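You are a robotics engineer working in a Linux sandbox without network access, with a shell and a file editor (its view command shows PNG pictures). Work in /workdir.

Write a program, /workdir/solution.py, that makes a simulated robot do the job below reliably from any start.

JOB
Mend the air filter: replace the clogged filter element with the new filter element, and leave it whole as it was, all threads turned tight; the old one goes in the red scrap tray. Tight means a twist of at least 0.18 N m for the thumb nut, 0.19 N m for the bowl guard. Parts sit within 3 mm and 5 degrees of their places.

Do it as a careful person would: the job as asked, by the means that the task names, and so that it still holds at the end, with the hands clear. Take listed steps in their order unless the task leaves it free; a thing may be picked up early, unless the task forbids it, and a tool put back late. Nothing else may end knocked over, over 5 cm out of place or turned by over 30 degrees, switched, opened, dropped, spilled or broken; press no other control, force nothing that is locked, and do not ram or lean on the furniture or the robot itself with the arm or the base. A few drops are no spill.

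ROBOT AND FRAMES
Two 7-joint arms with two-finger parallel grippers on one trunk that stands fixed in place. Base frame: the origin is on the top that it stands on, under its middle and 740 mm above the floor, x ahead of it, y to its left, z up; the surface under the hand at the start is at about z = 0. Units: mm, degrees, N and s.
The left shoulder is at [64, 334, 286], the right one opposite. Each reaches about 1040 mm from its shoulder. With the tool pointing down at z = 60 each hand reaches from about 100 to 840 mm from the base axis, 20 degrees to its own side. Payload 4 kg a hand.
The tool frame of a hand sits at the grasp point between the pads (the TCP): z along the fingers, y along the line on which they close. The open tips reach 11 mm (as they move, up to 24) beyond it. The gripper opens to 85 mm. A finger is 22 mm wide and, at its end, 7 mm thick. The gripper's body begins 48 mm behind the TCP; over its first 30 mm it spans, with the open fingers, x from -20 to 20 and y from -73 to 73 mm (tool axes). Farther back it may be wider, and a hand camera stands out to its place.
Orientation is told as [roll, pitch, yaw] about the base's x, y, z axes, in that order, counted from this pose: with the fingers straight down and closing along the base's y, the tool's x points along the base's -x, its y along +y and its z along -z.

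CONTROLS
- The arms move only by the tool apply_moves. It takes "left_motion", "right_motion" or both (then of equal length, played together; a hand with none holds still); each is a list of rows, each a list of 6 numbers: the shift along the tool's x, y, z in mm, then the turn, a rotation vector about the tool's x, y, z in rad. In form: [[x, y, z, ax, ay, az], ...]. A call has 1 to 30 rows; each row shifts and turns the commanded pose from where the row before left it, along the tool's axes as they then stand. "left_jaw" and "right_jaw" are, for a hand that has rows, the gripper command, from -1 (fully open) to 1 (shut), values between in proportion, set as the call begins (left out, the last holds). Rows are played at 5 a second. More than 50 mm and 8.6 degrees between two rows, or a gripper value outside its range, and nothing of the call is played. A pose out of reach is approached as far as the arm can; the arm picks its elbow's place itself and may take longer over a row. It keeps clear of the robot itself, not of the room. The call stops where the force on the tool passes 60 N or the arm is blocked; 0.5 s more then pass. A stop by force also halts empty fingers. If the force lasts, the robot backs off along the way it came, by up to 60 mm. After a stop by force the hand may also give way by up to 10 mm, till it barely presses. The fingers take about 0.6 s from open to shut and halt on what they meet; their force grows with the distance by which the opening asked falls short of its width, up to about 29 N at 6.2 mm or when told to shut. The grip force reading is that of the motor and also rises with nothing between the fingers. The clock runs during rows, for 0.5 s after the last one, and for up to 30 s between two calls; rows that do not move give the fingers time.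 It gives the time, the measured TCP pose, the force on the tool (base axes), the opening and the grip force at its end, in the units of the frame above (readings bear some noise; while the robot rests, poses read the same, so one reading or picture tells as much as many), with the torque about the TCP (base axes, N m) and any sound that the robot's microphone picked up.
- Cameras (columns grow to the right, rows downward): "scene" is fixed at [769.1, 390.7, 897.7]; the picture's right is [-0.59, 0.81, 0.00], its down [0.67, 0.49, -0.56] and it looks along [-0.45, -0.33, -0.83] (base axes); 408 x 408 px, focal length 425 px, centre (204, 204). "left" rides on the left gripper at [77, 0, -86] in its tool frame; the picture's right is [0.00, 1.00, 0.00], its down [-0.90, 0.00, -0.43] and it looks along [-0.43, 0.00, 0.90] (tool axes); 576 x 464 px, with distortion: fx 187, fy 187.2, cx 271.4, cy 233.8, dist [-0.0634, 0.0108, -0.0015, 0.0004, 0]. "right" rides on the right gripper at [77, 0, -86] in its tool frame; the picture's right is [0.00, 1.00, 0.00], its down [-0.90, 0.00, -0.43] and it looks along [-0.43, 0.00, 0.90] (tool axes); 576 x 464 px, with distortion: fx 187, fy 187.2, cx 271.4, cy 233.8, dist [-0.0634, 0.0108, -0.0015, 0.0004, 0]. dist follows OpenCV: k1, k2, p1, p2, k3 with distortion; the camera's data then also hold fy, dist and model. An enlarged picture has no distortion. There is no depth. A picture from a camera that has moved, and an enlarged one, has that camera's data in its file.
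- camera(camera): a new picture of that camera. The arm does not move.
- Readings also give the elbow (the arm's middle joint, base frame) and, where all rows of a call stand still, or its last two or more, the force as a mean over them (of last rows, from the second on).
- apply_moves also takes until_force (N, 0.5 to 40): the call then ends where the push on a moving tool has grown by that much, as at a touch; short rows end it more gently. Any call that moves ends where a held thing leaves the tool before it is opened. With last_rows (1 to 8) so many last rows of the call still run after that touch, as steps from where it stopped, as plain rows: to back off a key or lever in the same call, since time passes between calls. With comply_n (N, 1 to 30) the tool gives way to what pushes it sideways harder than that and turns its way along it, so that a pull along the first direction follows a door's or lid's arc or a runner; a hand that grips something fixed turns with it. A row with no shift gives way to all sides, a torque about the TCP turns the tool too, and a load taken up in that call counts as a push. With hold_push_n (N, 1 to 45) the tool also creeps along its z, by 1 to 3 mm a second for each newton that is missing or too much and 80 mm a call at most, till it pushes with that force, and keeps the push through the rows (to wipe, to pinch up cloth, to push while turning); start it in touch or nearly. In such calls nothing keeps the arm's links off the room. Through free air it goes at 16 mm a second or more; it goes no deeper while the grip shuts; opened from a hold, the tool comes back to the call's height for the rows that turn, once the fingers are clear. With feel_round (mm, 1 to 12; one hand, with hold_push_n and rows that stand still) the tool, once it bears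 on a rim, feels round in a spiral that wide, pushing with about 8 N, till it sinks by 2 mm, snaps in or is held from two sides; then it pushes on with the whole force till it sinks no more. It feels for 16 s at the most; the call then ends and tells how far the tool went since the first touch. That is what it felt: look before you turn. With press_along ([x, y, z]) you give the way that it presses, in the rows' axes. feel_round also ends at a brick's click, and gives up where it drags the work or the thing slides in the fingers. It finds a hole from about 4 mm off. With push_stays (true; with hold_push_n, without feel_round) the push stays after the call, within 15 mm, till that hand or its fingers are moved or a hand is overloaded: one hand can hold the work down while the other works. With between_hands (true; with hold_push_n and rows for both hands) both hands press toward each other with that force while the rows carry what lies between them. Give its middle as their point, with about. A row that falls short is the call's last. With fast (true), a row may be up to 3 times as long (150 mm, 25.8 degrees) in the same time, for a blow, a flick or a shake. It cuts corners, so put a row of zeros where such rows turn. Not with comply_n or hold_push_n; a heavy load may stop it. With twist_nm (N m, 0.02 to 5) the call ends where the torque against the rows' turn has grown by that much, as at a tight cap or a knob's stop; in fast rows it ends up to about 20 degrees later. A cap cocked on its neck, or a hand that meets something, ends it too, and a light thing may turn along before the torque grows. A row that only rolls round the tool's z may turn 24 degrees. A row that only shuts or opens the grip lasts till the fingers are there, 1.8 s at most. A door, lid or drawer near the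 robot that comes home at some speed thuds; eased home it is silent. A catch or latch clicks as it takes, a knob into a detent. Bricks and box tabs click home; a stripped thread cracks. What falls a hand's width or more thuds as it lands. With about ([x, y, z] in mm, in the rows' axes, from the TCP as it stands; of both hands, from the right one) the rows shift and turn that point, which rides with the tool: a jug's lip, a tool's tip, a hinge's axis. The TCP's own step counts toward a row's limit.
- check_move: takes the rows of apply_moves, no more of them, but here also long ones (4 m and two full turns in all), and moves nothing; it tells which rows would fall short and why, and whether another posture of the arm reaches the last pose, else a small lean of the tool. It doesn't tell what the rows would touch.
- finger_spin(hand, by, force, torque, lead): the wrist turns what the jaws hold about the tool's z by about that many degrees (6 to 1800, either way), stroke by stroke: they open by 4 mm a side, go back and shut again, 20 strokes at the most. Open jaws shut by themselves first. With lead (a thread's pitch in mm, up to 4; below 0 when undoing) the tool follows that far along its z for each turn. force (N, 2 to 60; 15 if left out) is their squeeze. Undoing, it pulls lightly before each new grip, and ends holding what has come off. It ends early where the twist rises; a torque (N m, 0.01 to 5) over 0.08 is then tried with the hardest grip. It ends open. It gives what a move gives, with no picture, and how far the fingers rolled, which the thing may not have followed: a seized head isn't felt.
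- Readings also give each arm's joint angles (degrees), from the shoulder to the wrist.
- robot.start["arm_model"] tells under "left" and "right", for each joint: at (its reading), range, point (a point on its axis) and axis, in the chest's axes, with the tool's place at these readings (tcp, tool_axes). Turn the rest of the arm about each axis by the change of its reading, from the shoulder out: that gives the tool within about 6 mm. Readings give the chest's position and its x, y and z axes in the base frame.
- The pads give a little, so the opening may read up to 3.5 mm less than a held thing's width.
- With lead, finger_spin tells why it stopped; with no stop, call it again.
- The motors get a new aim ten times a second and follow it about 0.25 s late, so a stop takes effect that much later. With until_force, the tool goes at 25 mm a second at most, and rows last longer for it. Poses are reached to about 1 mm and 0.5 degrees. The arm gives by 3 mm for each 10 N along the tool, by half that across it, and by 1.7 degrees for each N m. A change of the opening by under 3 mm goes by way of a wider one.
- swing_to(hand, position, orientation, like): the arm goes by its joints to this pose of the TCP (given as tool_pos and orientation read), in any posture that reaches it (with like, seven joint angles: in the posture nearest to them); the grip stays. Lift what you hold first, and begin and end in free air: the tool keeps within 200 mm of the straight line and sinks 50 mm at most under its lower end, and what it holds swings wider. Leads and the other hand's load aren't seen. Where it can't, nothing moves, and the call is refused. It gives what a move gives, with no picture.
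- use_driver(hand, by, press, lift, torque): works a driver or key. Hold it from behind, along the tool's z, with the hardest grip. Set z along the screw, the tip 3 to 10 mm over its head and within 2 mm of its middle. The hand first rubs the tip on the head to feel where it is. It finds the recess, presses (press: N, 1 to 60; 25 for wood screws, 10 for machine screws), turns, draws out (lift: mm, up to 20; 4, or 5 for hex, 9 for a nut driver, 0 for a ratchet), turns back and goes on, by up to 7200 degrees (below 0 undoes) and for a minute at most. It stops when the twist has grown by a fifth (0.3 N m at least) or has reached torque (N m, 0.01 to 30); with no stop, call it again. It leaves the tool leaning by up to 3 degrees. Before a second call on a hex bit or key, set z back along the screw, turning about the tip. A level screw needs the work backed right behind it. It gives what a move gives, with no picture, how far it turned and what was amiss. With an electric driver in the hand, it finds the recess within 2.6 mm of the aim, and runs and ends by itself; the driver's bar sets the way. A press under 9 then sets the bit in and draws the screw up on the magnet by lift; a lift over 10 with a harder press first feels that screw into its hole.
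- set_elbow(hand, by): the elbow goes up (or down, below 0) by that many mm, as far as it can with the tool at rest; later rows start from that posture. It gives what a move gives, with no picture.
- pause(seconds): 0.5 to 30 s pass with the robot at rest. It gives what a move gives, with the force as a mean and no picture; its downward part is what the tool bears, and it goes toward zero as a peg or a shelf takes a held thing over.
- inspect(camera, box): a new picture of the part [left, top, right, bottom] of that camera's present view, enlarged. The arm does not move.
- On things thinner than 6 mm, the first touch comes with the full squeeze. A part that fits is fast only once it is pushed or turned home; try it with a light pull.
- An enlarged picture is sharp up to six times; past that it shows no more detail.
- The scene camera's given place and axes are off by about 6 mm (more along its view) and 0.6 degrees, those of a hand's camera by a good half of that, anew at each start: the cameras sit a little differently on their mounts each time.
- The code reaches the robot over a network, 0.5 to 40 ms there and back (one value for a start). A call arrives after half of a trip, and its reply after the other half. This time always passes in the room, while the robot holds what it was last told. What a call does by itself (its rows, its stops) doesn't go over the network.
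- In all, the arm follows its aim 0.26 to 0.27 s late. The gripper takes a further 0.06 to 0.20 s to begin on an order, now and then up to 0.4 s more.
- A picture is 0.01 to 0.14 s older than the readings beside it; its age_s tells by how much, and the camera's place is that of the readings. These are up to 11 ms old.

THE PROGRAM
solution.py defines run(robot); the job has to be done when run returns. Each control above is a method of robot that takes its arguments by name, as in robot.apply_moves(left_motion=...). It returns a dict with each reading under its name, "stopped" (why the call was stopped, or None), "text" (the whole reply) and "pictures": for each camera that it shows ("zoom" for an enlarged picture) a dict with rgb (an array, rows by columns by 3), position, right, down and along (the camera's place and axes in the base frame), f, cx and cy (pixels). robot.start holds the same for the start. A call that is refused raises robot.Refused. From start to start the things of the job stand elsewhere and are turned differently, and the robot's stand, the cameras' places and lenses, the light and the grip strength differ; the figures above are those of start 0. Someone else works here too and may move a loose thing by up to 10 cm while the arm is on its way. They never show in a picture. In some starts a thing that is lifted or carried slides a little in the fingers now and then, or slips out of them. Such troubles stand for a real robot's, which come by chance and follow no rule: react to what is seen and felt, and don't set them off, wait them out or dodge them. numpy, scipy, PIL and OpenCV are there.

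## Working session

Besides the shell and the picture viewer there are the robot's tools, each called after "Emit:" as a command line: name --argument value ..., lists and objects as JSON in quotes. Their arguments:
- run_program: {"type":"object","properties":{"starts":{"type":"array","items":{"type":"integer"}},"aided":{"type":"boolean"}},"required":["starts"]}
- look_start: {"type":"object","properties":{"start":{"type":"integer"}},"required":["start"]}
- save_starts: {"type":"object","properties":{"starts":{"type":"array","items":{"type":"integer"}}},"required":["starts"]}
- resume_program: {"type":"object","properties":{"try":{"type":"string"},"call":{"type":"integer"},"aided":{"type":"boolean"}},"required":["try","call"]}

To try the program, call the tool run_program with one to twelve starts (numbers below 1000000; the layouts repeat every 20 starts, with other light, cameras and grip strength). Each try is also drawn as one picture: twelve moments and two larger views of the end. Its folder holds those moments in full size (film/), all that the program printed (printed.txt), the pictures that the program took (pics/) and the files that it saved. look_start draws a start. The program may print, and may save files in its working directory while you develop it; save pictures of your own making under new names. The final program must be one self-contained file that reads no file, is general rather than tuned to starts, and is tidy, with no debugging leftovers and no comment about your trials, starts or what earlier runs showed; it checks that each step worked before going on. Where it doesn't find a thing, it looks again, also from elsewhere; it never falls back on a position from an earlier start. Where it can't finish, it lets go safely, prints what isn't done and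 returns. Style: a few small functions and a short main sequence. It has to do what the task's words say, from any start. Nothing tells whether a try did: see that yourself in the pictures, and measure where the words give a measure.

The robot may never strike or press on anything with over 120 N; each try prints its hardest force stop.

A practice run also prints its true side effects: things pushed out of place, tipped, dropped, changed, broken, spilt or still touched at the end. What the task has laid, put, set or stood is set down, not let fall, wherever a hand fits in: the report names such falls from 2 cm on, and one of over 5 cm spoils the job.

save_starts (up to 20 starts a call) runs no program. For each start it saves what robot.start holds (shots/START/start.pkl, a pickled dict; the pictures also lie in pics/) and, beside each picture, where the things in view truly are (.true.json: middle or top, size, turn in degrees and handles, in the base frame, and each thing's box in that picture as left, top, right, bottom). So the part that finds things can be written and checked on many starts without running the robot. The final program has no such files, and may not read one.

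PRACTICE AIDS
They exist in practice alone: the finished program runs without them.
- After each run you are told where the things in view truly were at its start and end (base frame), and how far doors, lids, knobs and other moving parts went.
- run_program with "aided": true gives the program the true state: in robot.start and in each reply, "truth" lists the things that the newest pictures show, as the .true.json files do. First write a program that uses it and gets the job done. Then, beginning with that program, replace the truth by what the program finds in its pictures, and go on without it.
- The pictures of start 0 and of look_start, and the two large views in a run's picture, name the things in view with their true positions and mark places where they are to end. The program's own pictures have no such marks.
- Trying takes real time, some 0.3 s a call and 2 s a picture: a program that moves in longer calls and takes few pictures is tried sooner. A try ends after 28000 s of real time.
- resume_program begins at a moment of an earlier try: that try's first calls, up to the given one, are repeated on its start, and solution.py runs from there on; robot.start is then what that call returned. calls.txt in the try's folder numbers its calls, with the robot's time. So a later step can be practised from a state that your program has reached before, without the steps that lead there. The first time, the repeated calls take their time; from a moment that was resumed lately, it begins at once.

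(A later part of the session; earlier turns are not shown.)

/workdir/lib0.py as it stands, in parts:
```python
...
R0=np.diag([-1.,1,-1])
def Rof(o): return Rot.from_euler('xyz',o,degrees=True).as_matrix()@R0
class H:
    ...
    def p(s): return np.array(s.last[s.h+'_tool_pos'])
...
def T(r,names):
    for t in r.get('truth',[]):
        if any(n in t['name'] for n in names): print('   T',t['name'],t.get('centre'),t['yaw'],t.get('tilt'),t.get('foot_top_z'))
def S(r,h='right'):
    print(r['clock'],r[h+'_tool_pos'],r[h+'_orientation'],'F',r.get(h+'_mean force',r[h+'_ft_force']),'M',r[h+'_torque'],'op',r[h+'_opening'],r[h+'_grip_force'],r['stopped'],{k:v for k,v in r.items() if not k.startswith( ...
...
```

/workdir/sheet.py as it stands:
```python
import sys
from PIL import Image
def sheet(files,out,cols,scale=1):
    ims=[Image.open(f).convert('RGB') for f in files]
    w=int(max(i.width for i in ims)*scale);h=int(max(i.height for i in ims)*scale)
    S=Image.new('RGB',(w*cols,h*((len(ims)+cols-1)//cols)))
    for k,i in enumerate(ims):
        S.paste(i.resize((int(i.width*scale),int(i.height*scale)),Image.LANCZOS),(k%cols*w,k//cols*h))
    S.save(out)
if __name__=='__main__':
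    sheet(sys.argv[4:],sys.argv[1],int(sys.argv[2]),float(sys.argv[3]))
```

```bash
cd /workdir; cat runs/006_start9/printed.txt | sed -z 's/ None {}\n   T bowl guard/ G/g' | sed 's/None {}//'
```

```text
2.1 [389.9, -85.9, 228.9] [-0.1, -0.1, 0.0] F [-0.2, -0.8, 0.4] M [0.01, 0.02, -0.01] op 85.2 0.0 
5.3 [389.8, -83.9, 139.5] [-0.1, 0.0, -100.2] F [-0.6, -0.5, -0.1] M [-0.01, 0.03, -0.02] op 85.2 0.0 
6.1 [389.7, -85.3, 136.9] [-0.2, 0.0, -100.0] F [-0.4, -0.3, -0.7] M [0.0, 0.01, -0.01] op 85.2 0.2 
6.8 [389.2, -84.3, 138.4] [-0.1, 0.0, -100.0] F [0.5, -0.1, 0.3] M [-0.02, 0.01, 0.0] op 85.2 0.1 
7.6 [390.6, -85.8, 137.7] [0.3, -0.2, -100.0] F [0.1, -0.3, -0.5] M [-0.01, -0.02, 0.0] op 85.2 0.0 
9.3 [389.8, -85.5, 138.4] [0.4, 0.1, -99.9] F [-1.67, 0.64, 1.32] M [0.01, -0.02, -0.04] op 54.5 34.8 
10.4 [389.8, -85.5, 138.4] [0.3, 0.1, -98.2] F [-4.0, -0.13, 2.99] M [0.02, -0.03, -0.34] op 54.5 34.6 G [390.0, -85.0, 103.0] 2.0 0 [51.0, 155.0]
11.6 [389.8, -85.5, 138.4] [0.3, 0.1, -96.3] F [-2.67, 0.89, 2.52] M [-0.04, -0.03, -0.33] op 54.5 34.1 G [390.0, -85.0, 103.0] 4.0 0 [51.0, 155.0]
12.7 [389.8, -85.5, 138.4] [0.3, 0.1, -94.3] F [-2.14, 1.76, 0.57] M [0.0, -0.04, -0.38] op 54.5 34.8 G [390.0, -85.0, 103.0] 6.0 0 [51.0, 155.0]
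16.1 [390.0, -84.5, 139.6] [0.0, 0.0, 80.8] F [-7.8, 2.3, 2.01] M [0.3, 0.35, -0.03] op 54.5 35.0 G [390.0, -85.0, 104.0] -179.0 0 [52.0, 156.0]
17.9 [390.1, -84.6, 139.6] [0.0, -0.1, 80.9] F [-0.64, 0.55, 0.12] M [-0.02, 0.01, 0.02] op 72.0 0.0 
20.6 [391.3, -84.9, 138.5] [0.1, 0.1, -100.2] F [0.6, 0.4, 0.0] M [-0.02, 0.01, 0.02] op 72.0 0.2 G [390.0, -85.0, 104.0] -179.0 0 [52.0, 156.0]
22.3 [389.9, -85.3, 138.7] [-0.1, -0.1, -99.8] F [-2.27, -0.13, 0.61] M [0.1, 0.19, 0.03] op 54.7 34.8 
25.4 [389.9, -84.7, 139.8] [-0.1, -0.5, 80.6] F [-6.83, 2.37, 0.41] M [0.18, 0.03, 0.0] op 54.7 34.0 G [390.0, -85.0, 105.0] 2.0 0 [53.0, 157.0]
26.9 [390.1, -84.8, 139.8] [-0.2, -0.5, 80.4] F [-1.86, 0.47, -0.91] M [-0.02, 0.0, 0.02] op 72.3 0.0 
29.6 [390.8, -85.1, 140.1] [0.3, 0.0, -100.2] F [0.9, 0.5, -1.1] M [0.01, 0.06, 0.01] op 72.3 0.1 G [390.0, -85.0, 105.0] 2.0 0 [53.0, 157.0]
31.3 [390.0, -85.5, 140.0] [0.2, 0.0, -99.8] F [-2.81, -0.2, 1.98] M [0.01, -0.07, -0.02] op 54.7 34.5 
34.3 [390.3, -84.8, 141.3] [-0.1, -0.3, 80.4] F [-2.79, 0.74, 2.0] M [0.02, 0.17, -0.03] op 54.7 34.9 G [390.0, -85.0, 106.0] -178.0 0 [54.0, 158.0]
35.3 [391.0, -85.4, 140.1] [-0.5, -0.1, 80.4] F [-0.93, 0.08, 0.72] M [0.01, -0.01, 0.02] op 72.7 0.1 
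37.9 [390.7, -84.9, 140.6] [0.2, 0.0, -100.1] F [-0.7, 0.8, -0.6] M [-0.05, -0.01, 0.01] op 72.7 0.1 G [390.0, -85.0, 106.0] -178.0 0 [54.0, 158.0]
39.6 [390.0, -85.1, 140.7] [0.1, 0.0, -99.7] F [-2.31, -0.22, 0.42] M [0.02, -0.07, -0.02] op 54.7 34.9 
42.6 [390.1, -84.8, 141.9] [-0.1, -0.4, 80.7] F [-8.0, 0.66, 1.23] M [0.13, 0.27, -0.01] op 54.7 34.6 G [390.0, -85.0, 107.0] 2.0 0 [55.0, 159.0]
44.4 [390.4, -85.0, 142.0] [-0.2, -0.4, 80.8] F [-1.52, 0.67, -0.71] M [0.0, 0.02, 0.01] op 72.4 0.1 
47.9 [392.2, -86.2, 140.8] [0.2, 0.0, -99.9] F [0.0, 0.1, -0.5] M [0.02, 0.01, 0.02] op 72.4 0.1 G [390.0, -85.0, 107.0] 3.0 0 [55.0, 159.0]
49.5 [389.9, -85.6, 141.5] [-0.4, 0.1, -99.8] F [-2.44, 0.87, 1.03] M [0.04, 0.33, -0.04] op 55.0 34.6 
52.6 [389.9, -84.3, 142.4] [-0.3, -0.4, 80.3] F [-8.1, 1.15, 0.3] M [0.01, -0.1, -0.05] op 55.0 34.7 G [390.0, -85.0, 108.0] -178.0 0 [56.0, 160.0]
55.3 [389.3, -83.6, 142.3] [-0.3, -0.4, 80.5] F [-0.62, 0.08, -0.48] M [-0.03, -0.01, 0.0] op 72.5 0.0 
58.1 [390.6, -84.4, 141.8] [0.4, -0.1, -100.1] F [-0.2, -0.3, 0.0] M [-0.03, -0.05, 0.0] op 72.5 0.0 G [390.0, -85.0, 108.0] -177.0 0 [56.0, 160.0]
59.7 [390.0, -84.7, 142.4] [0.3, -0.1, -99.7] F [-1.78, 0.89, 0.56] M [-0.03, -0.03, 0.03] op 55.0 34.3 
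62.8 [390.4, -85.2, 144.0] [-0.1, -0.2, 80.2] F [-1.65, 0.87, 0.45] M [0.1, 0.16, 0.0] op 55.0 34.1 G [390.0, -85.0, 109.0] 2.0 0 [57.0, 161.0]
63.7 [390.2, -85.1, 143.3] [-0.4, 0.0, 80.1] F [-0.66, -0.17, 0.6] M [0.01, -0.03, -0.04] op 72.3 0.1 
66.3 [390.7, -84.7, 143.3] [0.4, 0.1, -100.2] F [0.2, 0.9, -0.1] M [-0.03, -0.02, -0.02] op 72.3 0.0 G [390.0, -85.0, 109.0] 2.0 0 [57.0, 161.0]
68.0 [390.7, -85.0, 143.3] [0.5, 0.1, -99.8] F [0.06, 0.0, 0.15] M [0.0, 0.01, -0.01] op 54.8 34.4 
71.0 [390.2, -85.3, 145.1] [0.1, -0.4, 80.4] F [-4.82, 1.01, -0.01] M [0.06, 0.44, -0.02] op 54.8 34.7 G [390.0, -85.0, 110.0] -178.0 0 [58.0, 163.0]
72.6 [390.2, -85.1, 145.3] [0.2, -0.4, 80.6] F [-1.34, 0.45, -0.71] M [0.02, 0.0, 0.01] op 72.6 0.0 
75.3 [390.1, -83.9, 145.2] [0.4, 0.0, -100.1] F [0.7, -0.4, -0.3] M [0.03, 0.01, 0.02] op 72.6 0.0 G [390.0, -85.0, 109.0] -179.0 0 [57.0, 161.0]
76.9 [390.3, -84.4, 145.1] [0.4, 0.0, -100.0] F [-0.13, 0.04, -0.05] M [0.01, -0.03, -0.03] op 54.7 34.8 
78.1 [390.0, -84.8, 145.0] [0.4, 0.1, -79.9] F [-0.66, 0.38, 0.59] M [0.03, 0.02, 0.02] op 54.7 34.7 G [390.0, -85.0, 109.0] -159.0 0 [56.0, 161.0]
79.3 [389.8, -84.7, 145.0] [0.4, 0.0, -60.0] F [-1.14, 0.77, 0.35] M [0.06, 0.03, 0.0] op 54.7 34.9 G [390.0, -85.0, 109.0] -139.0 0 [57.0, 161.0]
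80.5 [389.7, -84.4, 145.0] [0.3, -0.1, -40.0] F [-0.63, -0.05, 0.17] M [0.04, -0.06, 0.0] op 54.7 34.3 G [390.0, -85.0, 109.0] -119.0 0 [56.0, 161.0]
81.6 [389.6, -84.4, 145.1] [0.2, -0.3, -19.9] F [-1.54, 0.55, 0.43] M [0.12, 0.14, 0.02] op 54.7 34.3 G [390.0, -85.0, 109.0] -99.0 0 [56.0, 162.0]
82.8 [389.4, -84.7, 145.3] [0.1, -0.3, 0.1] F [-1.58, 0.15, 0.81] M [0.08, 0.09, 0.01] op 54.7 34.8 G [390.0, -85.0, 109.0] -79.0 0 [56.0, 162.0]
84.0 [389.7, -85.2, 145.3] [0.1, -0.1, 19.9] F [-2.49, 0.49, 1.07] M [0.12, 0.21, 0.02] op 54.7 34.3 G [390.0, -85.0, 109.0] -59.0 0 [56.0, 161.0]
85.1 [390.0, -85.6, 145.3] [0.4, -0.2, 40.0] F [-2.01, 1.75, 0.49] M [0.13, 0.19, 0.03] op 54.7 34.4 G [390.0, -85.0, 109.0] -39.0 0 [57.0, 161.0]
86.3 [390.1, -85.2, 145.4] [0.1, -0.1, 60.5] F [-2.98, 0.63, 0.11] M [0.08, 0.24, -0.02] op 54.7 35.0 G [390.0, -85.0, 109.0] -18.0 0 [56.0, 162.0]
87.5 [390.1, -85.5, 145.4] [0.1, -0.2, 80.4] F [-3.67, 0.13, 0.27] M [0.07, 0.29, -0.02] op 54.7 34.8 G [390.0, -85.0, 109.0] 2.0 0 [56.0, 161.0]
88.7 [390.8, -85.2, 145.1] [-0.3, 0.1, 80.4] F [-1.15, 0.12, -0.18] M [0.0, 0.01, 0.0] op 72.6 0.1 
91.3 [391.6, -85.6, 144.9] [0.1, 0.2, -100.3] F [0.1, 0.7, -0.5] M [0.02, 0.02, 0.0] op 72.6 0.0 G [390.0, -85.0, 109.0] 2.0 0 [57.0, 161.0]
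93.0 [391.2, -85.9, 144.8] [0.0, 0.2, -99.8] F [-1.15, 0.72, 0.35] M [0.14, 0.13, -0.03] op 54.6 34.6 
94.2 [391.1, -85.8, 144.8] [0.1, 0.2, -79.9] F [-1.54, 1.83, 0.28] M [0.16, 0.11, 0.04] op 54.6 34.8 G [391.0, -85.0, 109.0] 22.0 0 [56.0, 162.0]
95.3 [390.7, -85.2, 145.0] [0.3, 0.1, -59.7] F [-2.46, 1.63, 0.27] M [0.19, 0.14, 0.04] op 54.6 34.8 G [390.0, -85.0, 109.0] 42.0 0 [56.0, 161.0]
96.5 [390.4, -85.1, 145.0] [0.4, -0.1, -39.9] F [-1.8, 1.19, 0.24] M [0.13, 0.13, 0.02] op 54.6 34.9 G [390.0, -85.0, 109.0] 62.0 0 [56.0, 161.0]
97.7 [390.5, -84.8, 145.0] [0.2, -0.1, -19.9] F [-2.12, 1.22, 0.18] M [0.12, 0.15, 0.01] op 54.6 34.7 G [390.0, -85.0, 109.0] 82.0 0 [56.0, 162.0]
98.9 [390.3, -85.0, 145.5] [0.3, -0.3, 0.4] F [-2.25, 1.22, -0.44] M [0.13, 0.2, -0.03] op 54.6 35.4 G [390.0, -85.0, 109.0] 102.0 0 [57.0, 162.0]
100.0 [390.4, -84.9, 145.5] [0.3, -0.1, 20.3] F [-1.83, 1.57, -0.4] M [0.17, 0.15, -0.02] op 54.6 34.8 G [390.0, -85.0, 109.0] 122.0 0 [57.0, 162.0]
101.2 [390.2, -85.3, 145.4] [0.4, -0.3, 40.4] F [-2.41, 1.59, -0.23] M [0.17, 0.2, 0.01] op 54.6 34.6 G [390.0, -85.0, 110.0] 142.0 0 [57.0, 162.0]
102.4 [389.9, -85.2, 145.0] [0.2, -0.4, 60.4] F [-2.66, 1.41, -0.42] M [0.11, 0.27, -0.01] op 54.6 34.7 G [390.0, -85.0, 109.0] 162.0 0 [57.0, 162.0]
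103.6 [390.2, -85.4, 145.5] [0.4, -0.4, 80.3] F [-3.73, 2.05, -0.17] M [0.19, 0.36, -0.05] op 54.6 34.8 G [390.0, -85.0, 110.0] -178.0 0 [57.0, 162.0]
104.7 [390.1, -85.3, 145.9] [0.3, -0.4, 80.2] F [-3.14, 1.62, -1.35] M [0.12, 0.32, 0.01] op 54.6 34.7 G [390.0, -85.0, 110.0] -178.0 0 [58.0, 163.0]
105.9 [390.5, -85.7, 147.0] [0.3, -0.5, 80.3] F [-3.72, 1.96, -2.06] M [0.12, 0.28, 0.02] op 54.6 34.7 G [391.0, -86.0, 111.0] -178.0 0 [59.0, 164.0]
107.0 [390.5, -85.5, 148.1] [0.2, -0.4, 80.2] F [-2.97, 1.76, -2.49] M [0.18, 0.23, 0.0] op 54.6 35.3 G [391.0, -86.0, 112.0] -178.0 0 [60.0, 165.0]
108.2 [390.4, -86.2, 149.4] [-0.5, 0.0, 80.1] F [0.0, 0.6, -1.31] M [0.0, -0.02, -0.01] op 54.6 34.3 G [391.0, -87.0, 113.0] -179.0 1 [61.0, 166.0]
109.3 [391.1, -85.6, 150.7] [-0.4, 0.0, 80.1] F [-0.11, 0.06, -0.89] M [0.05, 0.01, 0.01] op 54.6 35.2 G [391.0, -86.0, 115.0] -179.0 1 [62.0, 168.0]
```

```bash
cd /workdir; cat > solution.py <<'E'
import sys,time; sys.path.insert(0,'/workdir')
from lib0 import *
def run(robot):
    h=H(robot,'right')
    t=time.time()
    cmd=h.p.copy()
    def d(v,n=1,z=0):
        nonlocal cmd,t
        v=np.array(v,float);cmd=cmd+v
        rows=[[*(R0.T@v/n),0,0,0]]*n+[Z]*z
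        h.last=robot.apply_moves(right_motion=[list(map(float,r)) for r in rows])
        print(v,z,'err',(h.p-cmd).round(1),h.last['right_orientation'],h.last['clock'],round(time.time()-t,2));t=time.time()
    d(np.array([390,-85,230])-cmd,6)
    d([0,0,0]);d([0,0,0]);d([0,0,0],1,4)
    for v in ([1,0,0],[1,0,0],[1,0,0],[-1,0,0],[-1,0,0],[-1,0,0],[0,.5,0],[0,.5,0],[0,.5,0],[0,-.5,0],[0,-.5,0],[0,-.5,0],[0,0,-5],[0,0,-5],[0,0,-5],[0,0,-5],[0,0,5],[0,0,5]):
        d(v)
    for v in ([0,0,10],[0,0,-10],[0,0,-10],[0,0,10]):
        d(v,4,2)
    for i in range(3):
        t=time.time();r=robot.camera(camera='right');print('cam',time.time()-t,r['pictures']['right']['position'])
    t=time.time();r=robot.inspect(camera='right',box=[200,160,344,304]);print('ins',time.time()-t,{k:v for k,v in r['pictures']['zoom'].items() if k!='rgb'},r['pictures']['zoom']['rgb'].shape)
    t=time.time();r=robot.inspect(camera='right',box=[100,100,244,216]);print('ins',time.time()-t,{k:v for k,v in r['pictures']['zoom'].items() if k!='rgb'},r['pictures']['zoom']['rgb'].shape)
    t=time.time();r=robot.inspect(camera='right',box=[0,0,576,464]);print('ins',time.time()-t,{k:v for k,v in r['pictures']['zoom'].items() if k!='rgb'},r['pictures']['zoom']['rgb'].shape)
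    print(robot.check_move(right_motion=[[0,0,0,0,0,3.0],[0,0,0,0,0,2.0],[0,0,0,0,0,1.0]]))
    print(robot.check_move(right_motion=[[0,0,0,0,0,-1.0],[0,0,0,0,0,-1.0],[0,0,0,0,0,-1.0]]))
E
```

```text
(no output)
```

Emit:
run_program --starts '[9]'

```text
start 9: the program ran to its end; ended at 26 s after 34 calls; force stops 0; side effects: none; picture: runs/007_start9/film.png
truly, at the start (base frame, mm): swirl ring middle [390.0, -85.0, 71.0], turned 0.0 degrees; new filter element middle [346.0, -211.0, 20.0], turned 102.0 degrees; clear filter bowl middle [390.0, -85.0, 112.0], turned 0.0 degrees; bowl guard middle [390.0, -85.0, 103.0], turned 0.0 degrees; clogged filter element middle [390.0, -85.0, 96.0], turned 0.0 degrees; scrap top [625.0, -85.0, 4.0], turned 0.0 degrees; air filter leaflet middle [475.0, 122.0, 133.0], turned 1.0 degrees; red scrap tray middle [625.0, -85.0, 18.0], turned 0.0 degrees
truly, at the end (base frame, mm): swirl ring middle [390.0, -85.0, 71.0], turned 0.0 degrees; new filter element middle [346.0, -211.0, 20.0], turned 102.0 degrees; clear filter bowl middle [390.0, -85.0, 112.0], turned 0.0 degrees; thumb nut middle [390.0, -85.0, 135.0], turned 0.0 degrees; bowl guard middle [390.0, -85.0, 103.0], turned 0.0 degrees; clogged filter element middle [390.0, -85.0, 96.0], turned 0.0 degrees; scrap top [625.0, -85.0, 4.0], turned 0.0 degrees; air filter leaflet middle [475.0, 122.0, 133.0], turned 1.0 degrees; red scrap tray middle [625.0, -85.0, 18.0], turned 0.0 degrees
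 0. ] 0 err [ 1.2 -0.2  0.5] [0.0, -0.1, 0.0] 10.2 0.75
[0.  0.5 0. ] 0 err [ 1.2 -0.6  0.3] [0.0, -0.1, 0.0] 11.0 0.75
[0.  0.5 0. ] 0 err [0.8 0.5 0.5] [-0.1, -0.1, 0.0] 11.7 1.18
[ 0.  -0.5  0. ] 0 err [0.4 0.2 0.4] [0.0, -0.1, 0.0] 12.5 0.69
[ 0.  -0.5  0. ] 0 err [1.1 0.  0.2] [0.0, -0.1, 0.0] 13.2 0.73
[ 0.  -0.5  0. ] 0 err [ 0.4 -0.3  0.2] [0.0, -0.1, 0.0] 14.0 0.73
[ 0.  0. -5.] 0 err [ 0.5 -0.2 -0.9] [-0.1, -0.1, 0.0] 14.7 0.63
[ 0.  0. -5.] 0 err [ 1.3 -1.  -0.2] [-0.1, -0.1, 0.0] 15.5 0.61
[ 0.  0. -5.] 0 err [ 1.7 -0.2 -0.4] [0.0, -0.1, 0.0] 16.2 0.73
[ 0.  0. -5.] 0 err [ 1.2  0.2 -0.4] [-0.1, -0.1, 0.0] 16.9 1.06
[0. 0. 5.] 0 err [ 1.3  0.  -0.4] [0.0, -0.1, 0.0] 17.7 0.78
[0. 0. 5.] 0 err [ 0.4  0.2 -0.2] [0.0, -0.1, 0.0] 18.4 0.79
[ 0.  0. 10.] 2 err [0.1 0.5 0.3] [0.0, -0.1, 0.0] 20.2 1.55
[  0.   0. -10.] 2 err [-0.1  0.5 -0.3] [0.0, -0.1, 0.0] 21.9 1.55
[  0.   0. -10.] 2 err [ 0.8 -0.2 -0.1] [0.0, -0.1, 0.0] 23.7 1.81
[ 0.  0. 10.] 2 err [ 0.9 -0.3 -0.9] [0.0, -0.1, 0.0] 25.4 1.15
cam 1.6187467575073242 [313.6 -85.6 305.3]
cam 1.2713608741760254 [313.6 -85.6 305.3]
cam 1.1050422191619873 [313.6 -85.6 305.3]
ins 1.1470701694488525 {'position': array([313.6, -85.6, 305.3]), 'right': array([ 5.e-04,  1.e+00, -2.e-04]), 'down': array([ 9.017e-01, -4.000e-04,  4.322e-01]), 'along': array([ 4.322e-01, -4.000e-04, -9.017e-01]), 'f': 587.8, 'cx': 286.1, 'cy': 235.6, 'age_s': 0.02} (461, 576, 3)
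ins 0.923163890838623 {'position': array([313.6, -85.6, 305.3]), 'right': array([ 5.e-04,  1.e+00, -2.e-04]), 'down': array([ 9.017e-01, -4.000e-04,  4.322e-01]), 'along': array([ 4.322e-01, -4.000e-04, -9.017e-01]), 'f': 685.1, 'cx': 676.5, 'cy': 525.5, 'age_s': 0.027} (461, 576, 3)
ins 1.0970103740692139 {'position': array([313.6, -85.6, 305.2]), 'right': array([ 5.e-04,  1.e+00, -2.e-04]), 'down': array([ 9.017e-01, -4.000e-04,  4.322e-01]), 'along': array([ 4.322e-01, -4.000e-04, -9.017e-01]), 'f': 169.8, 'cx': 271.8, 'cy': 230.6, 'age_s': 0.043} (461, 576, 3)
{'stopped': None, 'text': 'every row is in reach', 'every row is in reach': '', 'pictures': {}}
{'stopped': None, 'text': 'right hand would fall short: row 2, 3 (row 2: joint 6, 7 at its end (1 is at the shoulder); short by 1.0 mm and 12.0 degrees; another posture of the arm reaches the last pose)', 'right hand would fall short': 'row 2, 3 (row 2: joint 6, 7 at its end (1 is at the shoulder); short by 1.0 mm and 12.0 degrees; another posture of the arm reaches the last pose)', 'pictures': {}}
```

```bash
cd /workdir; head -12 runs/007_start9/printed.txt
```

```text
[ -71.7  202.2 -123.8] 0 err [-0.5 -0.1 -1.2] [-0.1, -0.1, 0.0] 1.9 1.67
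[0. 0. 0.] 0 err [-0.3 -0.5 -0.9] [0.0, -0.1, 0.0] 2.7 0.72
[0. 0. 0.] 0 err [-0.3 -0.5 -1. ] [0.0, -0.1, 0.0] 3.4 0.65
[0. 0. 0.] 4 err [-0.3 -0.4 -1. ] [0.0, -0.1, 0.0] 5.0 1.1
[1. 0. 0.] 0 err [ 0.4 -0.3 -1.2] [0.0, -0.1, 0.0] 5.7 0.69
[1. 0. 0.] 0 err [ 0.9 -0.1  0.3] [0.0, -0.2, 0.0] 6.5 1.3
[1. 0. 0.] 0 err [ 0.4 -0.2 -0.8] [0.0, -0.1, 0.0] 7.2 0.78
[-1.  0.  0.] 0 err [ 0.8 -1.  -0.7] [0.0, -0.1, 0.0] 8.0 0.76
[-1.  0.  0.] 0 err [ 0.3 -1.3  0.4] [0.0, -0.1, 0.0] 8.7 0.76
[-1.  0.  0.] 0 err [ 0.3 -0.3  0.2] [0.0, -0.1, 0.0] 9.5 0.75
[0.  0.5 0. ] 0 err [ 1.2 -0.2  0.5] [0.0, -0.1, 0.0] 10.2 0.75
[0.  0.5 0. ] 0 err [ 1.2 -0.6  0.3] [0.0, -0.1, 0.0] 11.0 0.75
```

```bash
cd /workdir; cat > lib1.py <<'E'
import numpy as np
from scipy.spatial.transform import Rotation as Rot
from lib0 import S,T,Rof,R0,Z
class Arm:
    def __init__(s,robot,hand):
        s.r=robot;s.h=hand;s.last=robot.start;s.sync()
    def get(s,k): return s.last[s.h+'_'+k]
    @property
    def p(s): return np.array(s.get('tool_pos'))
    def sync(s):
        s.cp=s.p;s.cR=Rof(s.get('orientation'))
    @property
    def yaw(s): return Rot.from_matrix(s.cR@R0).as_euler('xyz',degrees=True)[2]
    def play(s,rows,jaw=None,q=False,**kw):
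        a={s.h+'_motion':[list(map(float,r)) for r in rows]}
        if jaw is not None:a[s.h+'_jaw']=float(jaw)
        s.last=s.r.apply_moves(**a,**kw)
        if not q:S(s.last,s.h)
        if s.last['stopped'] or 'hold_push_n' in kw or 'comply_n' in kw: s.sync()
        else:
            for r in rows:
                s.cp=s.cp+s.cR@np.array(r[:3],float);s.cR=s.cR@Rot.from_rotvec(r[3:]).as_matrix()
        return s.last
    def go(s,p,yaw=None,jaw=None,step=35,rest=0,**kw):
        p=np.array(p,float);p0=s.cp;y0=s.yaw
        if yaw is None:yaw=y0
        n=int(max(1,np.ceil(np.linalg.norm(p-p0)/step),np.ceil(abs(yaw-y0)/8)))
        rows=[];Rc=s.cR
        for i in range(n):
            Rn=Rof([0,0,y0+(yaw-y0)*(i+1)/n])
            rows.append([*(Rc.T@(p-p0)/n),*Rot.from_matrix(Rc.T@Rn).as_rotvec()]);Rc=Rn
        rows+=[Z]*rest
        for i in range(0,len(rows),30): s.play(rows[i:i+30],jaw,**kw)
        return s.last
    def up(s,dz,**kw): return s.go(s.cp+[0,0,dz],**kw)
    def jaw(s,mm,**kw): return s.play([Z],1-2*mm/85,**kw)
    def turn(s,deg,pitch=0,st=20,rest=0,**kw):
        n=int(np.ceil(abs(deg)/st))
        return s.play([[0,0,-pitch*deg/360/n,0,0,-np.radians(deg)/n]]*n+[Z]*rest,**kw)
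    def cam(s): return s.r.camera(camera=s.h)
    def zoom(s,box=(200,200,344,316)): return s.r.inspect(camera=s.h,box=list(box))
E
cat > solution.py <<'E'
import sys,time; sys.path.insert(0,'/workdir')
from lib1 import *
def run(robot):
    a=Arm(robot,'right')
    X,Y=390,-85
    sc=lambda:robot.inspect(camera='scene',box=[165,195,235,265])
    a.go([X,Y,230],0)
    a.go([X,Y,142],-90)
    for k in range(7):
        a.jaw(0);a.turn(180,2,q=True)
        if k==6:break
        a.jaw(72,q=True);a.turn(-180,q=True)
    a.up(10,step=3,rest=2);T(a.last,['guard'])
    a.up(110,step=15)
    a.go([X,Y,a.cp[2]],0)
    a.zoom((190,215,352,345))
    sc()
    a.go([520,-230,a.cp[2]])
    a.go([520,-230,100]);a.up(-20,step=4,until_force=4,rest=0);T(a.last,['guard'])
    a.jaw(85);a.up(130)
    a.zoom((200,180,344,296))
    a.go([X,Y,230]);a.zoom((200,180,344,296))
    a.go([X,Y,140]);a.jaw(0);a.up(10,step=3,rest=2);T(a.last,['bowl'])
    a.up(100,step=15)
    a.zoom((190,215,352,345))
    sc()
    a.go([420,-270,a.cp[2]])
    a.go([420,-270,90]);a.up(-20,step=4,until_force=4);T(a.last,['bowl'])
    a.jaw(85);a.up(130)
    a.zoom((200,180,344,296))
    a.go([X,Y,210],jaw=0);a.zoom((220,200,324,284))
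    a.go([X,Y,153],-90);a.jaw(0);T(a.last,['nut','baffle'])
    a.zoom((220,240,324,324));sc()
    for i in range(3): a.turn(2,rest=2);T(a.last,['nut','baffle'])
    a.turn(174,1.25,rest=2);T(a.last,['nut','baffle'])
    for k in range(6):
        a.jaw(40,q=True);a.turn(-180,q=True)
        a.jaw(0,q=True);a.turn(180,1.25,rest=2);T(a.last,['nut','baffle'])
    sc()
E
```

```text
(no output)
```

Emit:
run_program --starts '[9]' --aided true

```text
start 9: the program ran to its end; ended at 154 s after 88 calls; force stops 0; side effects: af nut is still touched; picture: runs/008_start9/film.png
truly, at the start (base frame, mm): swirl ring middle [390.0, -85.0, 71.0], turned 0.0 degrees; new filter element middle [346.0, -211.0, 20.0], turned 102.0 degrees; clear filter bowl middle [390.0, -85.0, 112.0], turned 0.0 degrees; bowl guard middle [390.0, -85.0, 103.0], turned 0.0 degrees; clogged filter element middle [390.0, -85.0, 96.0], turned 0.0 degrees; scrap top [625.0, -85.0, 4.0], turned 0.0 degrees; air filter leaflet middle [475.0, 122.0, 133.0], turned 1.0 degrees; red scrap tray middle [625.0, -85.0, 18.0], turned 0.0 degrees
truly, at the end (base frame, mm): swirl ring middle [390.0, -85.0, 71.0], turned 0.0 degrees; new filter element middle [346.0, -211.0, 20.0], turned 102.0 degrees; baffle disc middle [390.0, -85.0, 122.0], turned 0.0 degrees; clear filter bowl middle [421.0, -270.0, 52.0], turned 7.0 degrees; thumb nut middle [390.0, -85.0, 138.0], turned -175.0 degrees; bowl guard middle [519.0, -230.0, 52.0], turned 93.0 degrees; clogged filter element middle [390.0, -85.0, 96.0], turned 0.0 degrees; scrap top [625.0, -85.0, 4.0], turned 0.0 degrees; air filter leaflet middle [475.0, 122.0, 133.0], turned 1.0 degrees; red scrap tray middle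 [625.0, -85.0, 18.0], turned 0.0 degrees
0] F [-1.75, -0.37, 0.48] M [-0.01, 0.0, -0.01] op 27.3 34.8 None {}
   T baffle disc [390.0, -85.0, 122.0] 0.0 0 [116.0, 128.0]
   T thumb nut [390.0, -85.0, 135.0] 0.0 0 [128.0, 142.0]
97.8 [390.0, -85.2, 151.4] [0.1, -0.1, -88.2] F [-3.21, 1.31, -0.19] M [-0.02, -0.07, -0.1] op 27.3 34.9 None {}
   T baffle disc [390.0, -85.0, 122.0] 0.0 0 [116.0, 128.0]
   T thumb nut [390.0, -85.0, 135.0] 2.0 0 [128.0, 142.0]
98.9 [390.0, -85.2, 151.4] [0.2, -0.1, -86.4] F [-1.23, 0.74, -0.06] M [0.02, 0.0, -0.09] op 27.3 34.9 None {}
   T baffle disc [390.0, -85.0, 122.0] 0.0 0 [116.0, 128.0]
   T thumb nut [390.0, -85.0, 135.0] 4.0 0 [128.0, 142.0]
100.8 [389.9, -85.2, 151.4] [0.2, -0.1, -84.3] F [0.17, 0.52, -0.07] M [0.06, -0.01, -0.08] op 27.3 34.5 None {}
   T baffle disc [390.0, -85.0, 122.0] 0.0 0 [116.0, 128.0]
   T thumb nut [390.0, -85.0, 135.0] 6.0 0 [128.0, 142.0]
104.5 [390.1, -84.9, 151.8] [0.1, -0.3, 90.0] F [-5.06, 3.05, -3.85] M [-0.01, 0.01, -0.02] op 27.3 35.3 None {}
   T baffle disc [390.0, -85.0, 122.0] 0.0 0 [116.0, 128.0]
   T thumb nut [390.0, -85.0, 135.0] 180.0 0 [128.0, 142.0]
113.9 [389.9, -85.5, 154.3] [-0.3, -0.2, 90.0] F [-4.27, 0.41, 0.37] M [-0.01, 0.02, 0.04] op 27.1 34.7 None {}
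   T baffle disc [390.0, -85.0, 122.0] 0.0 0 [116.0, 128.0]
   T thumb nut [390.0, -85.0, 136.0] 1.0 0 [129.0, 143.0]
122.0 [389.7, -84.6, 154.4] [-0.2, -0.3, 90.2] F [-5.98, 2.63, -0.19] M [0.05, 0.05, -0.02] op 27.3 35.0 None {}
   T baffle disc [390.0, -85.0, 122.0] 0.0 0 [116.0, 128.0]
   T thumb nut [390.0, -85.0, 136.0] -179.0 0 [129.0, 143.0]
130.2 [389.9, -85.3, 155.3] [-0.4, -0.1, 90.1] F [-3.2, 0.92, 0.03] M [0.02, 0.06, -0.03] op 27.2 35.0 None {}
   T baffle disc [390.0, -85.0, 122.0] 0.0 0 [116.0, 128.0]
   T thumb nut [390.0, -85.0, 137.0] 2.0 0 [130.0, 144.0]
137.8 [389.9, -85.3, 157.3] [-0.3, -0.1, 89.9] F [-0.57, 0.21, 0.16] M [0.0, 0.02, 0.02] op 27.1 34.9 None {}
   T baffle disc [390.0, -85.0, 122.0] 0.0 0 [116.0, 128.0]
   T thumb nut [390.0, -85.0, 137.0] -177.0 0 [130.0, 144.0]
145.3 [390.0, -84.7, 157.7] [-0.2, -0.3, 90.2] F [-6.48, 2.96, -1.42] M [0.0, -0.01, -0.01] op 27.3 34.7 None {}
   T baffle disc [390.0, -85.0, 122.0] 0.0 0 [116.0, 128.0]
   T thumb nut [390.0, -85.0, 138.0] 4.0 0 [131.0, 145.0]
153.7 [389.9, -85.4, 158.1] [-0.3, -0.1, 90.3] F [-4.11, 1.26, 0.01] M [-0.01, 0.06, -0.01] op 27.4 34.9 None {}
   T baffle disc [390.0, -85.0, 122.0] 0.0 0 [116.0, 128.0]
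   T thumb nut [390.0, -85.0, 138.0] -175.0 0 [131.0, 145.0]
```

```bash
cd /workdir; cat runs/008_start9/printed.txt | sed 's/None {}//' | head -48;  python3 sheet.py v/a.png 4 0.85 $(ls runs/008_start9/pics/*zoom.png)
```

```text
2.3 [389.4, -85.0, 230.7] [-0.1, -0.1, 0.0] F [-0.2, -0.7, 0.4] M [0.01, 0.02, -0.01] op 85.2 0.0 
5.3 [389.9, -84.7, 142.3] [-0.2, -0.1, -90.0] F [-0.7, -0.5, -0.3] M [-0.01, 0.01, -0.02] op 85.2 0.0 
7.0 [390.0, -84.7, 142.7] [-0.1, -0.1, -89.9] F [-0.04, -0.12, 0.05] M [0.0, 0.01, -0.01] op 55.6 34.1 
15.3 [390.0, -84.6, 143.5] [-0.1, 0.0, -90.2] F [1.16, 1.04, -0.07] M [-0.02, 0.05, 0.0] op 56.1 34.8 
23.4 [390.1, -84.8, 143.9] [0.0, -0.1, -90.1] F [-0.19, 0.06, -0.09] M [0.02, 0.02, 0.03] op 55.8 34.7 
31.5 [390.0, -85.2, 145.1] [0.0, 0.2, -90.2] F [0.43, -0.06, 0.5] M [0.02, -0.01, 0.0] op 56.2 35.2 
39.6 [389.9, -85.1, 145.1] [-0.1, 0.0, -90.2] F [0.19, -0.09, 0.13] M [0.0, 0.01, -0.01] op 56.1 34.6 
47.6 [390.1, -84.4, 146.4] [0.0, -0.2, -90.1] F [0.0, 0.04, 0.16] M [0.03, 0.01, -0.01] op 55.9 34.5 
57.2 [390.6, -85.6, 146.9] [-0.2, 0.1, -90.0] F [-0.09, -0.01, 0.32] M [-0.04, 0.02, -0.01] op 55.6 34.3 
61.6 [389.4, -84.5, 158.9] [0.0, 0.0, 90.0] F [0.07, 0.02, -0.51] M [0.02, 0.02, 0.01] op 55.6 34.3 
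   T bowl guard [389.0, -85.0, 121.0] -177.0 1 [68.0, 174.0]
63.8 [387.4, -85.5, 269.3] [0.0, 0.0, 90.0] F [0.6, 0.7, -0.9] M [-0.01, -0.01, 0.01] op 55.6 34.8 
66.7 [390.3, -84.7, 268.6] [-0.1, 0.0, 0.1] F [-0.5, -0.8, -0.8] M [0.0, 0.0, 0.0] op 55.6 34.5 
68.7 [521.2, -231.5, 268.5] [-0.1, 0.0, 0.1] F [0.4, -0.3, -0.9] M [0.01, 0.02, 0.03] op 55.6 34.7 
70.2 [519.5, -230.0, 100.4] [-0.1, 0.0, 0.2] F [0.4, 0.6, -0.5] M [0.0, 0.01, -0.01] op 55.6 34.0 
71.7 [519.5, -230.4, 90.7] [-0.1, 0.1, 0.2] F [1.0, -0.1, 0.0] M [0.0, 0.13, 0.0] op 55.6 34.7 stopped in row 4 (right hand): the force on the tool changed by as much as was asked; the commanded pose now lies on the row's line, as far along as the tool got {}
   T bowl guard [519.0, -230.0, 53.0] 93.0 0 [0.0, 105.0]
72.8 [519.5, -230.4, 90.6] [0.0, 0.1, 0.2] F [-0.12, 0.01, -0.13] M [0.0, -0.01, 0.01] op 84.9 0.1 
74.3 [519.2, -231.1, 222.1] [0.0, -0.1, 0.1] F [0.6, 0.2, 0.6] M [0.01, -0.01, -0.02] op 84.9 0.0 
76.1 [389.8, -84.0, 227.9] [-0.2, -0.3, 0.1] F [-0.1, 0.8, -0.1] M [0.0, -0.04, 0.04] op 84.9 0.1 
77.3 [388.9, -84.6, 137.4] [0.0, 0.0, 0.1] F [-0.4, 0.5, 0.2] M [0.0, 0.01, 0.01] op 84.9 0.0 
78.9 [389.1, -84.7, 137.6] [0.0, -0.1, 0.1] F [-0.02, 0.25, 0.14] M [0.03, 0.01, 0.03] op 48.0 34.7 
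80.7 [390.5, -84.7, 149.5] [0.0, -0.1, 0.1] F [0.17, -0.33, -0.77] M [-0.01, -0.01, -0.02] op 48.0 34.4 
   T clear filter bowl [391.0, -85.0, 123.0] 2.0 0 [72.0, 175.0]
   T bowl guard [519.0, -230.0, 52.0] 93.0 0 [0.0, 105.0]
82.6 [390.0, -83.9, 250.7] [0.0, -0.1, 0.1] F [0.5, 0.0, -1.0] M [-0.01, -0.02, 0.0] op 48.0 35.1 
84.5 [419.3, -270.6, 248.2] [0.1, 0.0, 0.2] F [-0.8, 0.4, -0.1] M [-0.03, 0.0, -0.03] op 48.0 34.2 
86.0 [420.4, -270.1, 88.3] [0.0, -0.1, 0.2] F [-0.7, 1.0, -0.1] M [-0.01, -0.05, 0.01] op 47.7 34.5 
87.6 [419.6, -269.6, 77.6] [0.0, 0.0, 0.1] F [-0.3, 0.4, 0.7] M [-0.04, 0.01, -0.01] op 47.7 34.1 stopped in row 5 (right hand): the force on the tool changed by as much as was asked; the commanded pose now lies on the row's line, as far along as the tool got {}
   T clear filter bowl [420.0, -270.0, 52.0] 7.0 0 [0.0, 103.0]
   T bowl guard [519.0, -230.0, 52.0] 93.0 0 [0.0, 105.0]
88.7 [420.3, -270.1, 77.5] [0.0, 0.0, 0.1] F [-0.18, 0.15, 0.21] M [-0.03, 0.01, 0.01] op 84.8 0.1 
90.1 [420.6, -269.1, 209.2] [0.1, -0.1, 0.1] F [0.1, -0.2, -0.2] M [0.0, -0.01, -0.04] op 84.8 0.0 
91.9 [389.9, -84.0, 211.6] [0.0, 0.0, 0.0] F [0.5, -0.2, 0.7] M [-0.05, -0.01, 0.03] op 42.9 0.1 
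94.9 [390.6, -85.1, 151.5] [0.1, -0.1, -90.0] F [-0.2, -0.3, -0.4] M [-0.01, -0.05, -0.02] op 42.9 0.1 
96.5 [390.0, -85.1, 151.4] [0.1, -0.1, -90.0] F [-1.75, -0.37, 0.48] M [-0.01, 0.0, -0.01] op 27.3 34.8 
   T baffle disc [390.0, -85.0, 122.0] 0.0 0 [116.0, 128.0]
   T thumb nut [390.0, -85.0, 135.0] 0.0 0 [128.0, 142.0]
97.8 [390.0, -85.2, 151.4] [0.1, -0.1, -88.2] F [-3.21, 1.31, -0.19] M [-0.02, -0.07, -0.1] op 27.3 34.9 
   T baffle disc [390.0, -85.0, 122.0] 0.0 0 [116.0, 128.0]
   T thumb nut [390.0, -85.0, 135.0] 2.0 0 [128.0, 142.0]
98.9 [390.0, -85.2, 151.4] [0.2, -0.1, -86.4] F [-1.23, 0.74, -0.06] M [0.02, 0.0, -0.09] op 27.3 34.9 
   T baffle disc [390.0, -85.0, 122.0] 0.0 0 [116.0, 128.0]
   T thumb nut [390.0, -85.0, 135.0] 4.0 0 [128.0, 142.0]
100.8 [389.9, -85.2, 151.4] [0.2, -0.1, -84.3] F [0.17, 0.52, -0.07] M [0.06, -0.01, -0.08] op 27.3 34.5 
   T baffle disc [390.0, -85.0, 122.0] 0.0 0 [116.0, 128.0]
   T thumb nut [390.0, -85.0, 135.0] 6.0 0 [128.0, 142.0]
104.5 [390.1, -84.9, 151.8] [0.1, -0.3, 90.0] F [-5.06, 3.05, -3.85] M [-0.01, 0.01, -0.02] op 27.3 35.3 
```

View /workdir/v/a.png

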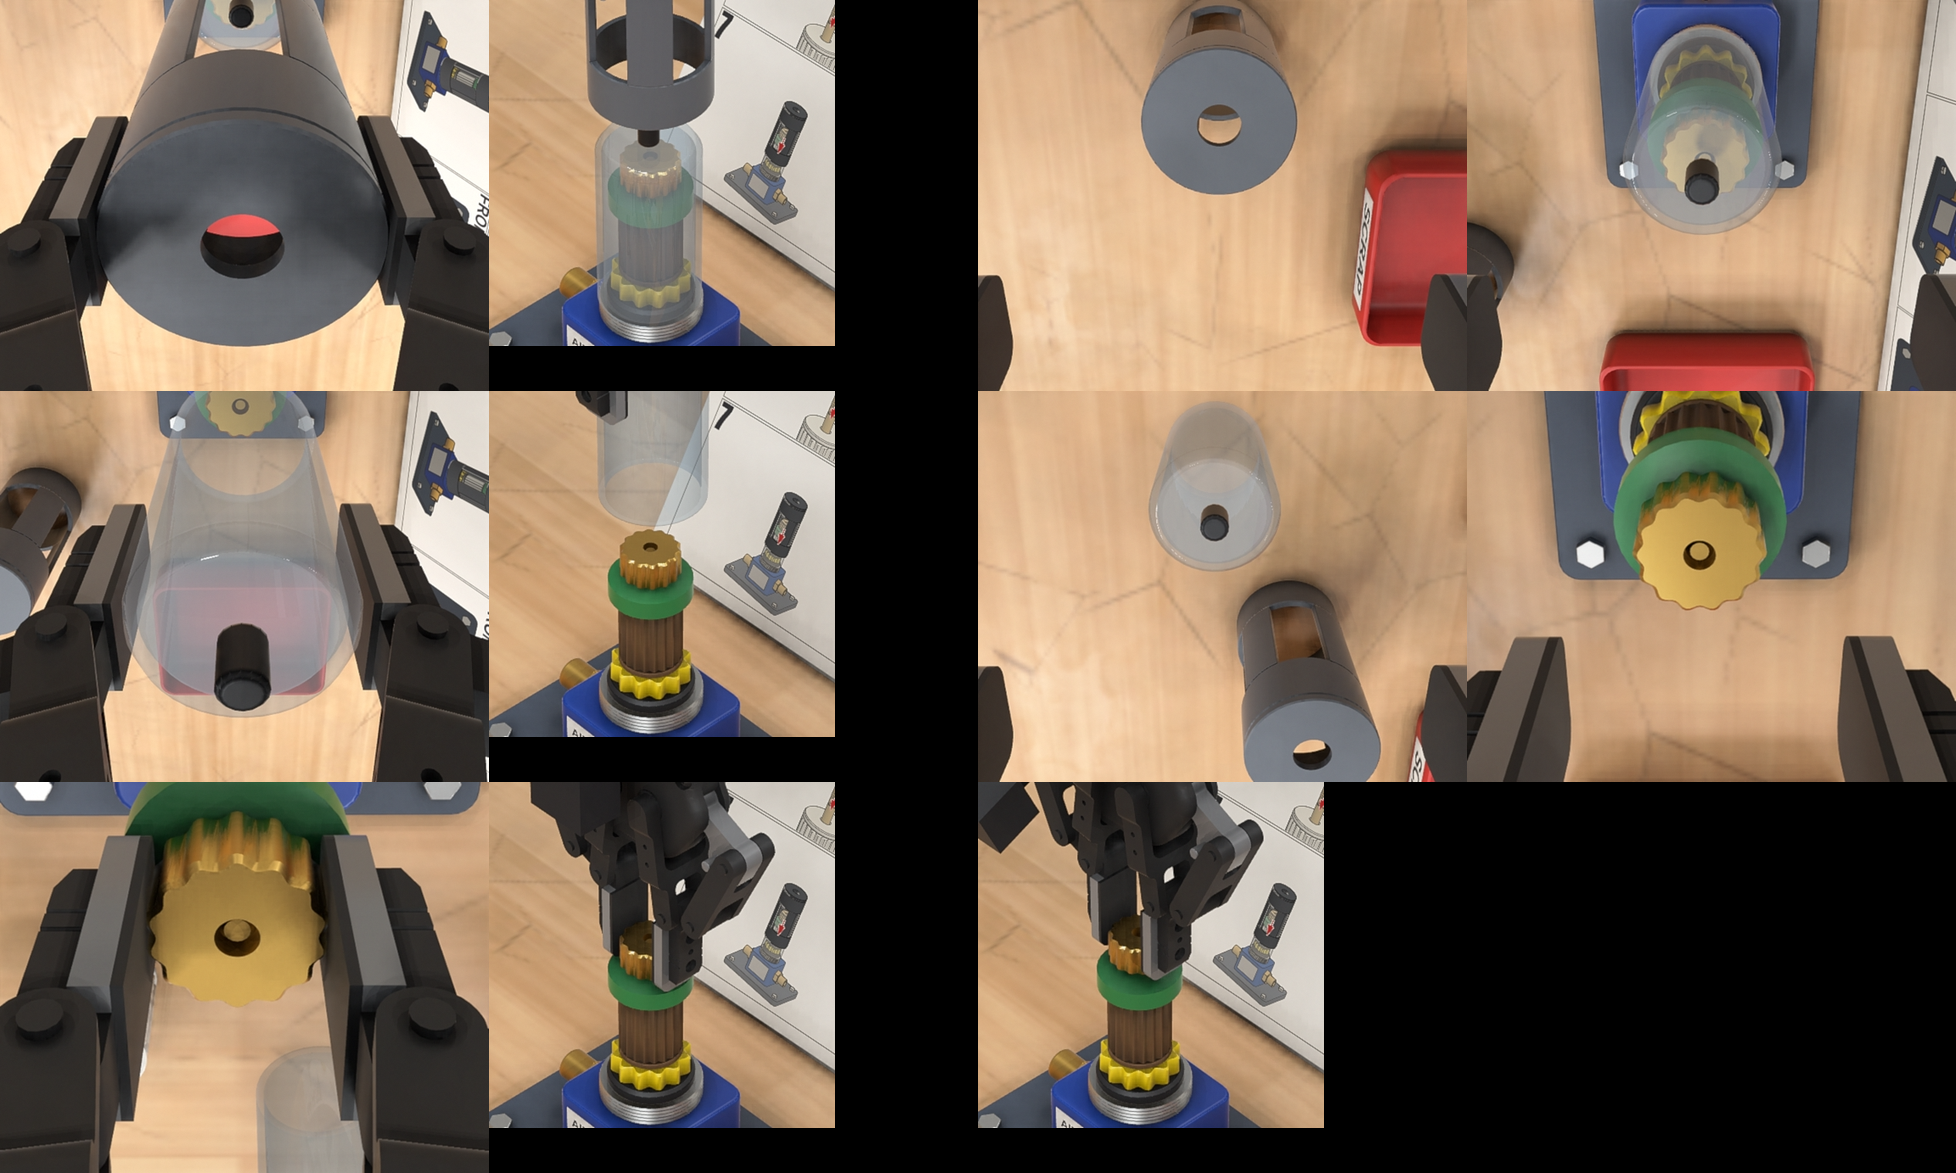

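```bash
cd /workdir; tail -2 runs/008_start9/calls.txt; sed -i 's/print(r\[.clock.\],r\[h+._tool_pos.\]/print(r["clock"],r[h+"_tool_pos"]/; s/,r\[.stopped.\],{k:v/,(r["stopped"] or "")[:60],{k:v/' lib0.py; cat > solution.py <<'E'
import sys,time; sys.path.insert(0,'/workdir')
from lib1 import *
def run(robot):
    a=Arm(robot,'right')
    X,Y=390,-85
    sc=lambda:robot.inspect(camera='scene',box=[165,195,235,265])
    for k in range(16):
        a.jaw(40,q=True);a.turn(-300 if k else -240,st=24,q=True)
        a.jaw(0,q=True);a.turn(300,1,st=24,q=True)
        z=a.p[2]
        a.up(3,rest=2);T(a.last,['nut'])
        if a.get('mean force')[2]>-1.5 and a.p[2]-z>1.5: break
        a.up(-3,q=True)
    a.up(20,step=5);T(a.last,['nut'])
    a.go([X,Y,a.cp[2]],0)
    a.zoom((220,220,324,304));sc()
    a.go([270,-130,a.cp[2]]);a.go([270,-130,35]);a.up(-20,step=3,until_force=3);T(a.last,['nut'])
    a.jaw(50);a.up(80);a.zoom((220,180,324,264));a.up(90)
    a.go([X,Y,200],jaw=-0.4);a.zoom((220,200,324,284))
    a.go([X,Y,140]);a.jaw(0);a.up(40,step=8,rest=2);T(a.last,['baffle','clog'])
    a.zoom((220,220,324,304));sc()
    a.go([270,-50,a.cp[2]]);a.go([270,-50,35]);a.up(-20,step=3,until_force=3);T(a.last,['baffle'])
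    a.jaw(60);a.up(80);a.zoom((220,180,324,264));a.up(90)
    a.go([X,Y,200],jaw=-0.4);a.zoom((220,200,324,284))
    a.go([X,Y,116]);a.jaw(0);a.up(80,step=8,rest=2);T(a.last,['swirl','clog'])
    a.zoom((220,220,324,304));sc()
    a.go([625,-85,a.cp[2]]);a.go([625,-85,55]);a.up(-20,step=3,until_force=3);T(a.last,['clog'])
    a.jaw(50);a.up(150);a.cam()
    a.go([X,Y,200]);a.zoom((220,180,324,264))
    a.go([346,-211,200]);a.go([346,-211,110]);a.zoom((220,180,324,264))
    a.go([346,-211,40]);a.jaw(0);a.up(160,rest=2);T(a.last,['new'])
    a.go([X,Y,190]);a.zoom((220,220,324,304));sc()
E
```

```text
87 153.7 s apply_moves
88 153.8 s inspect
```

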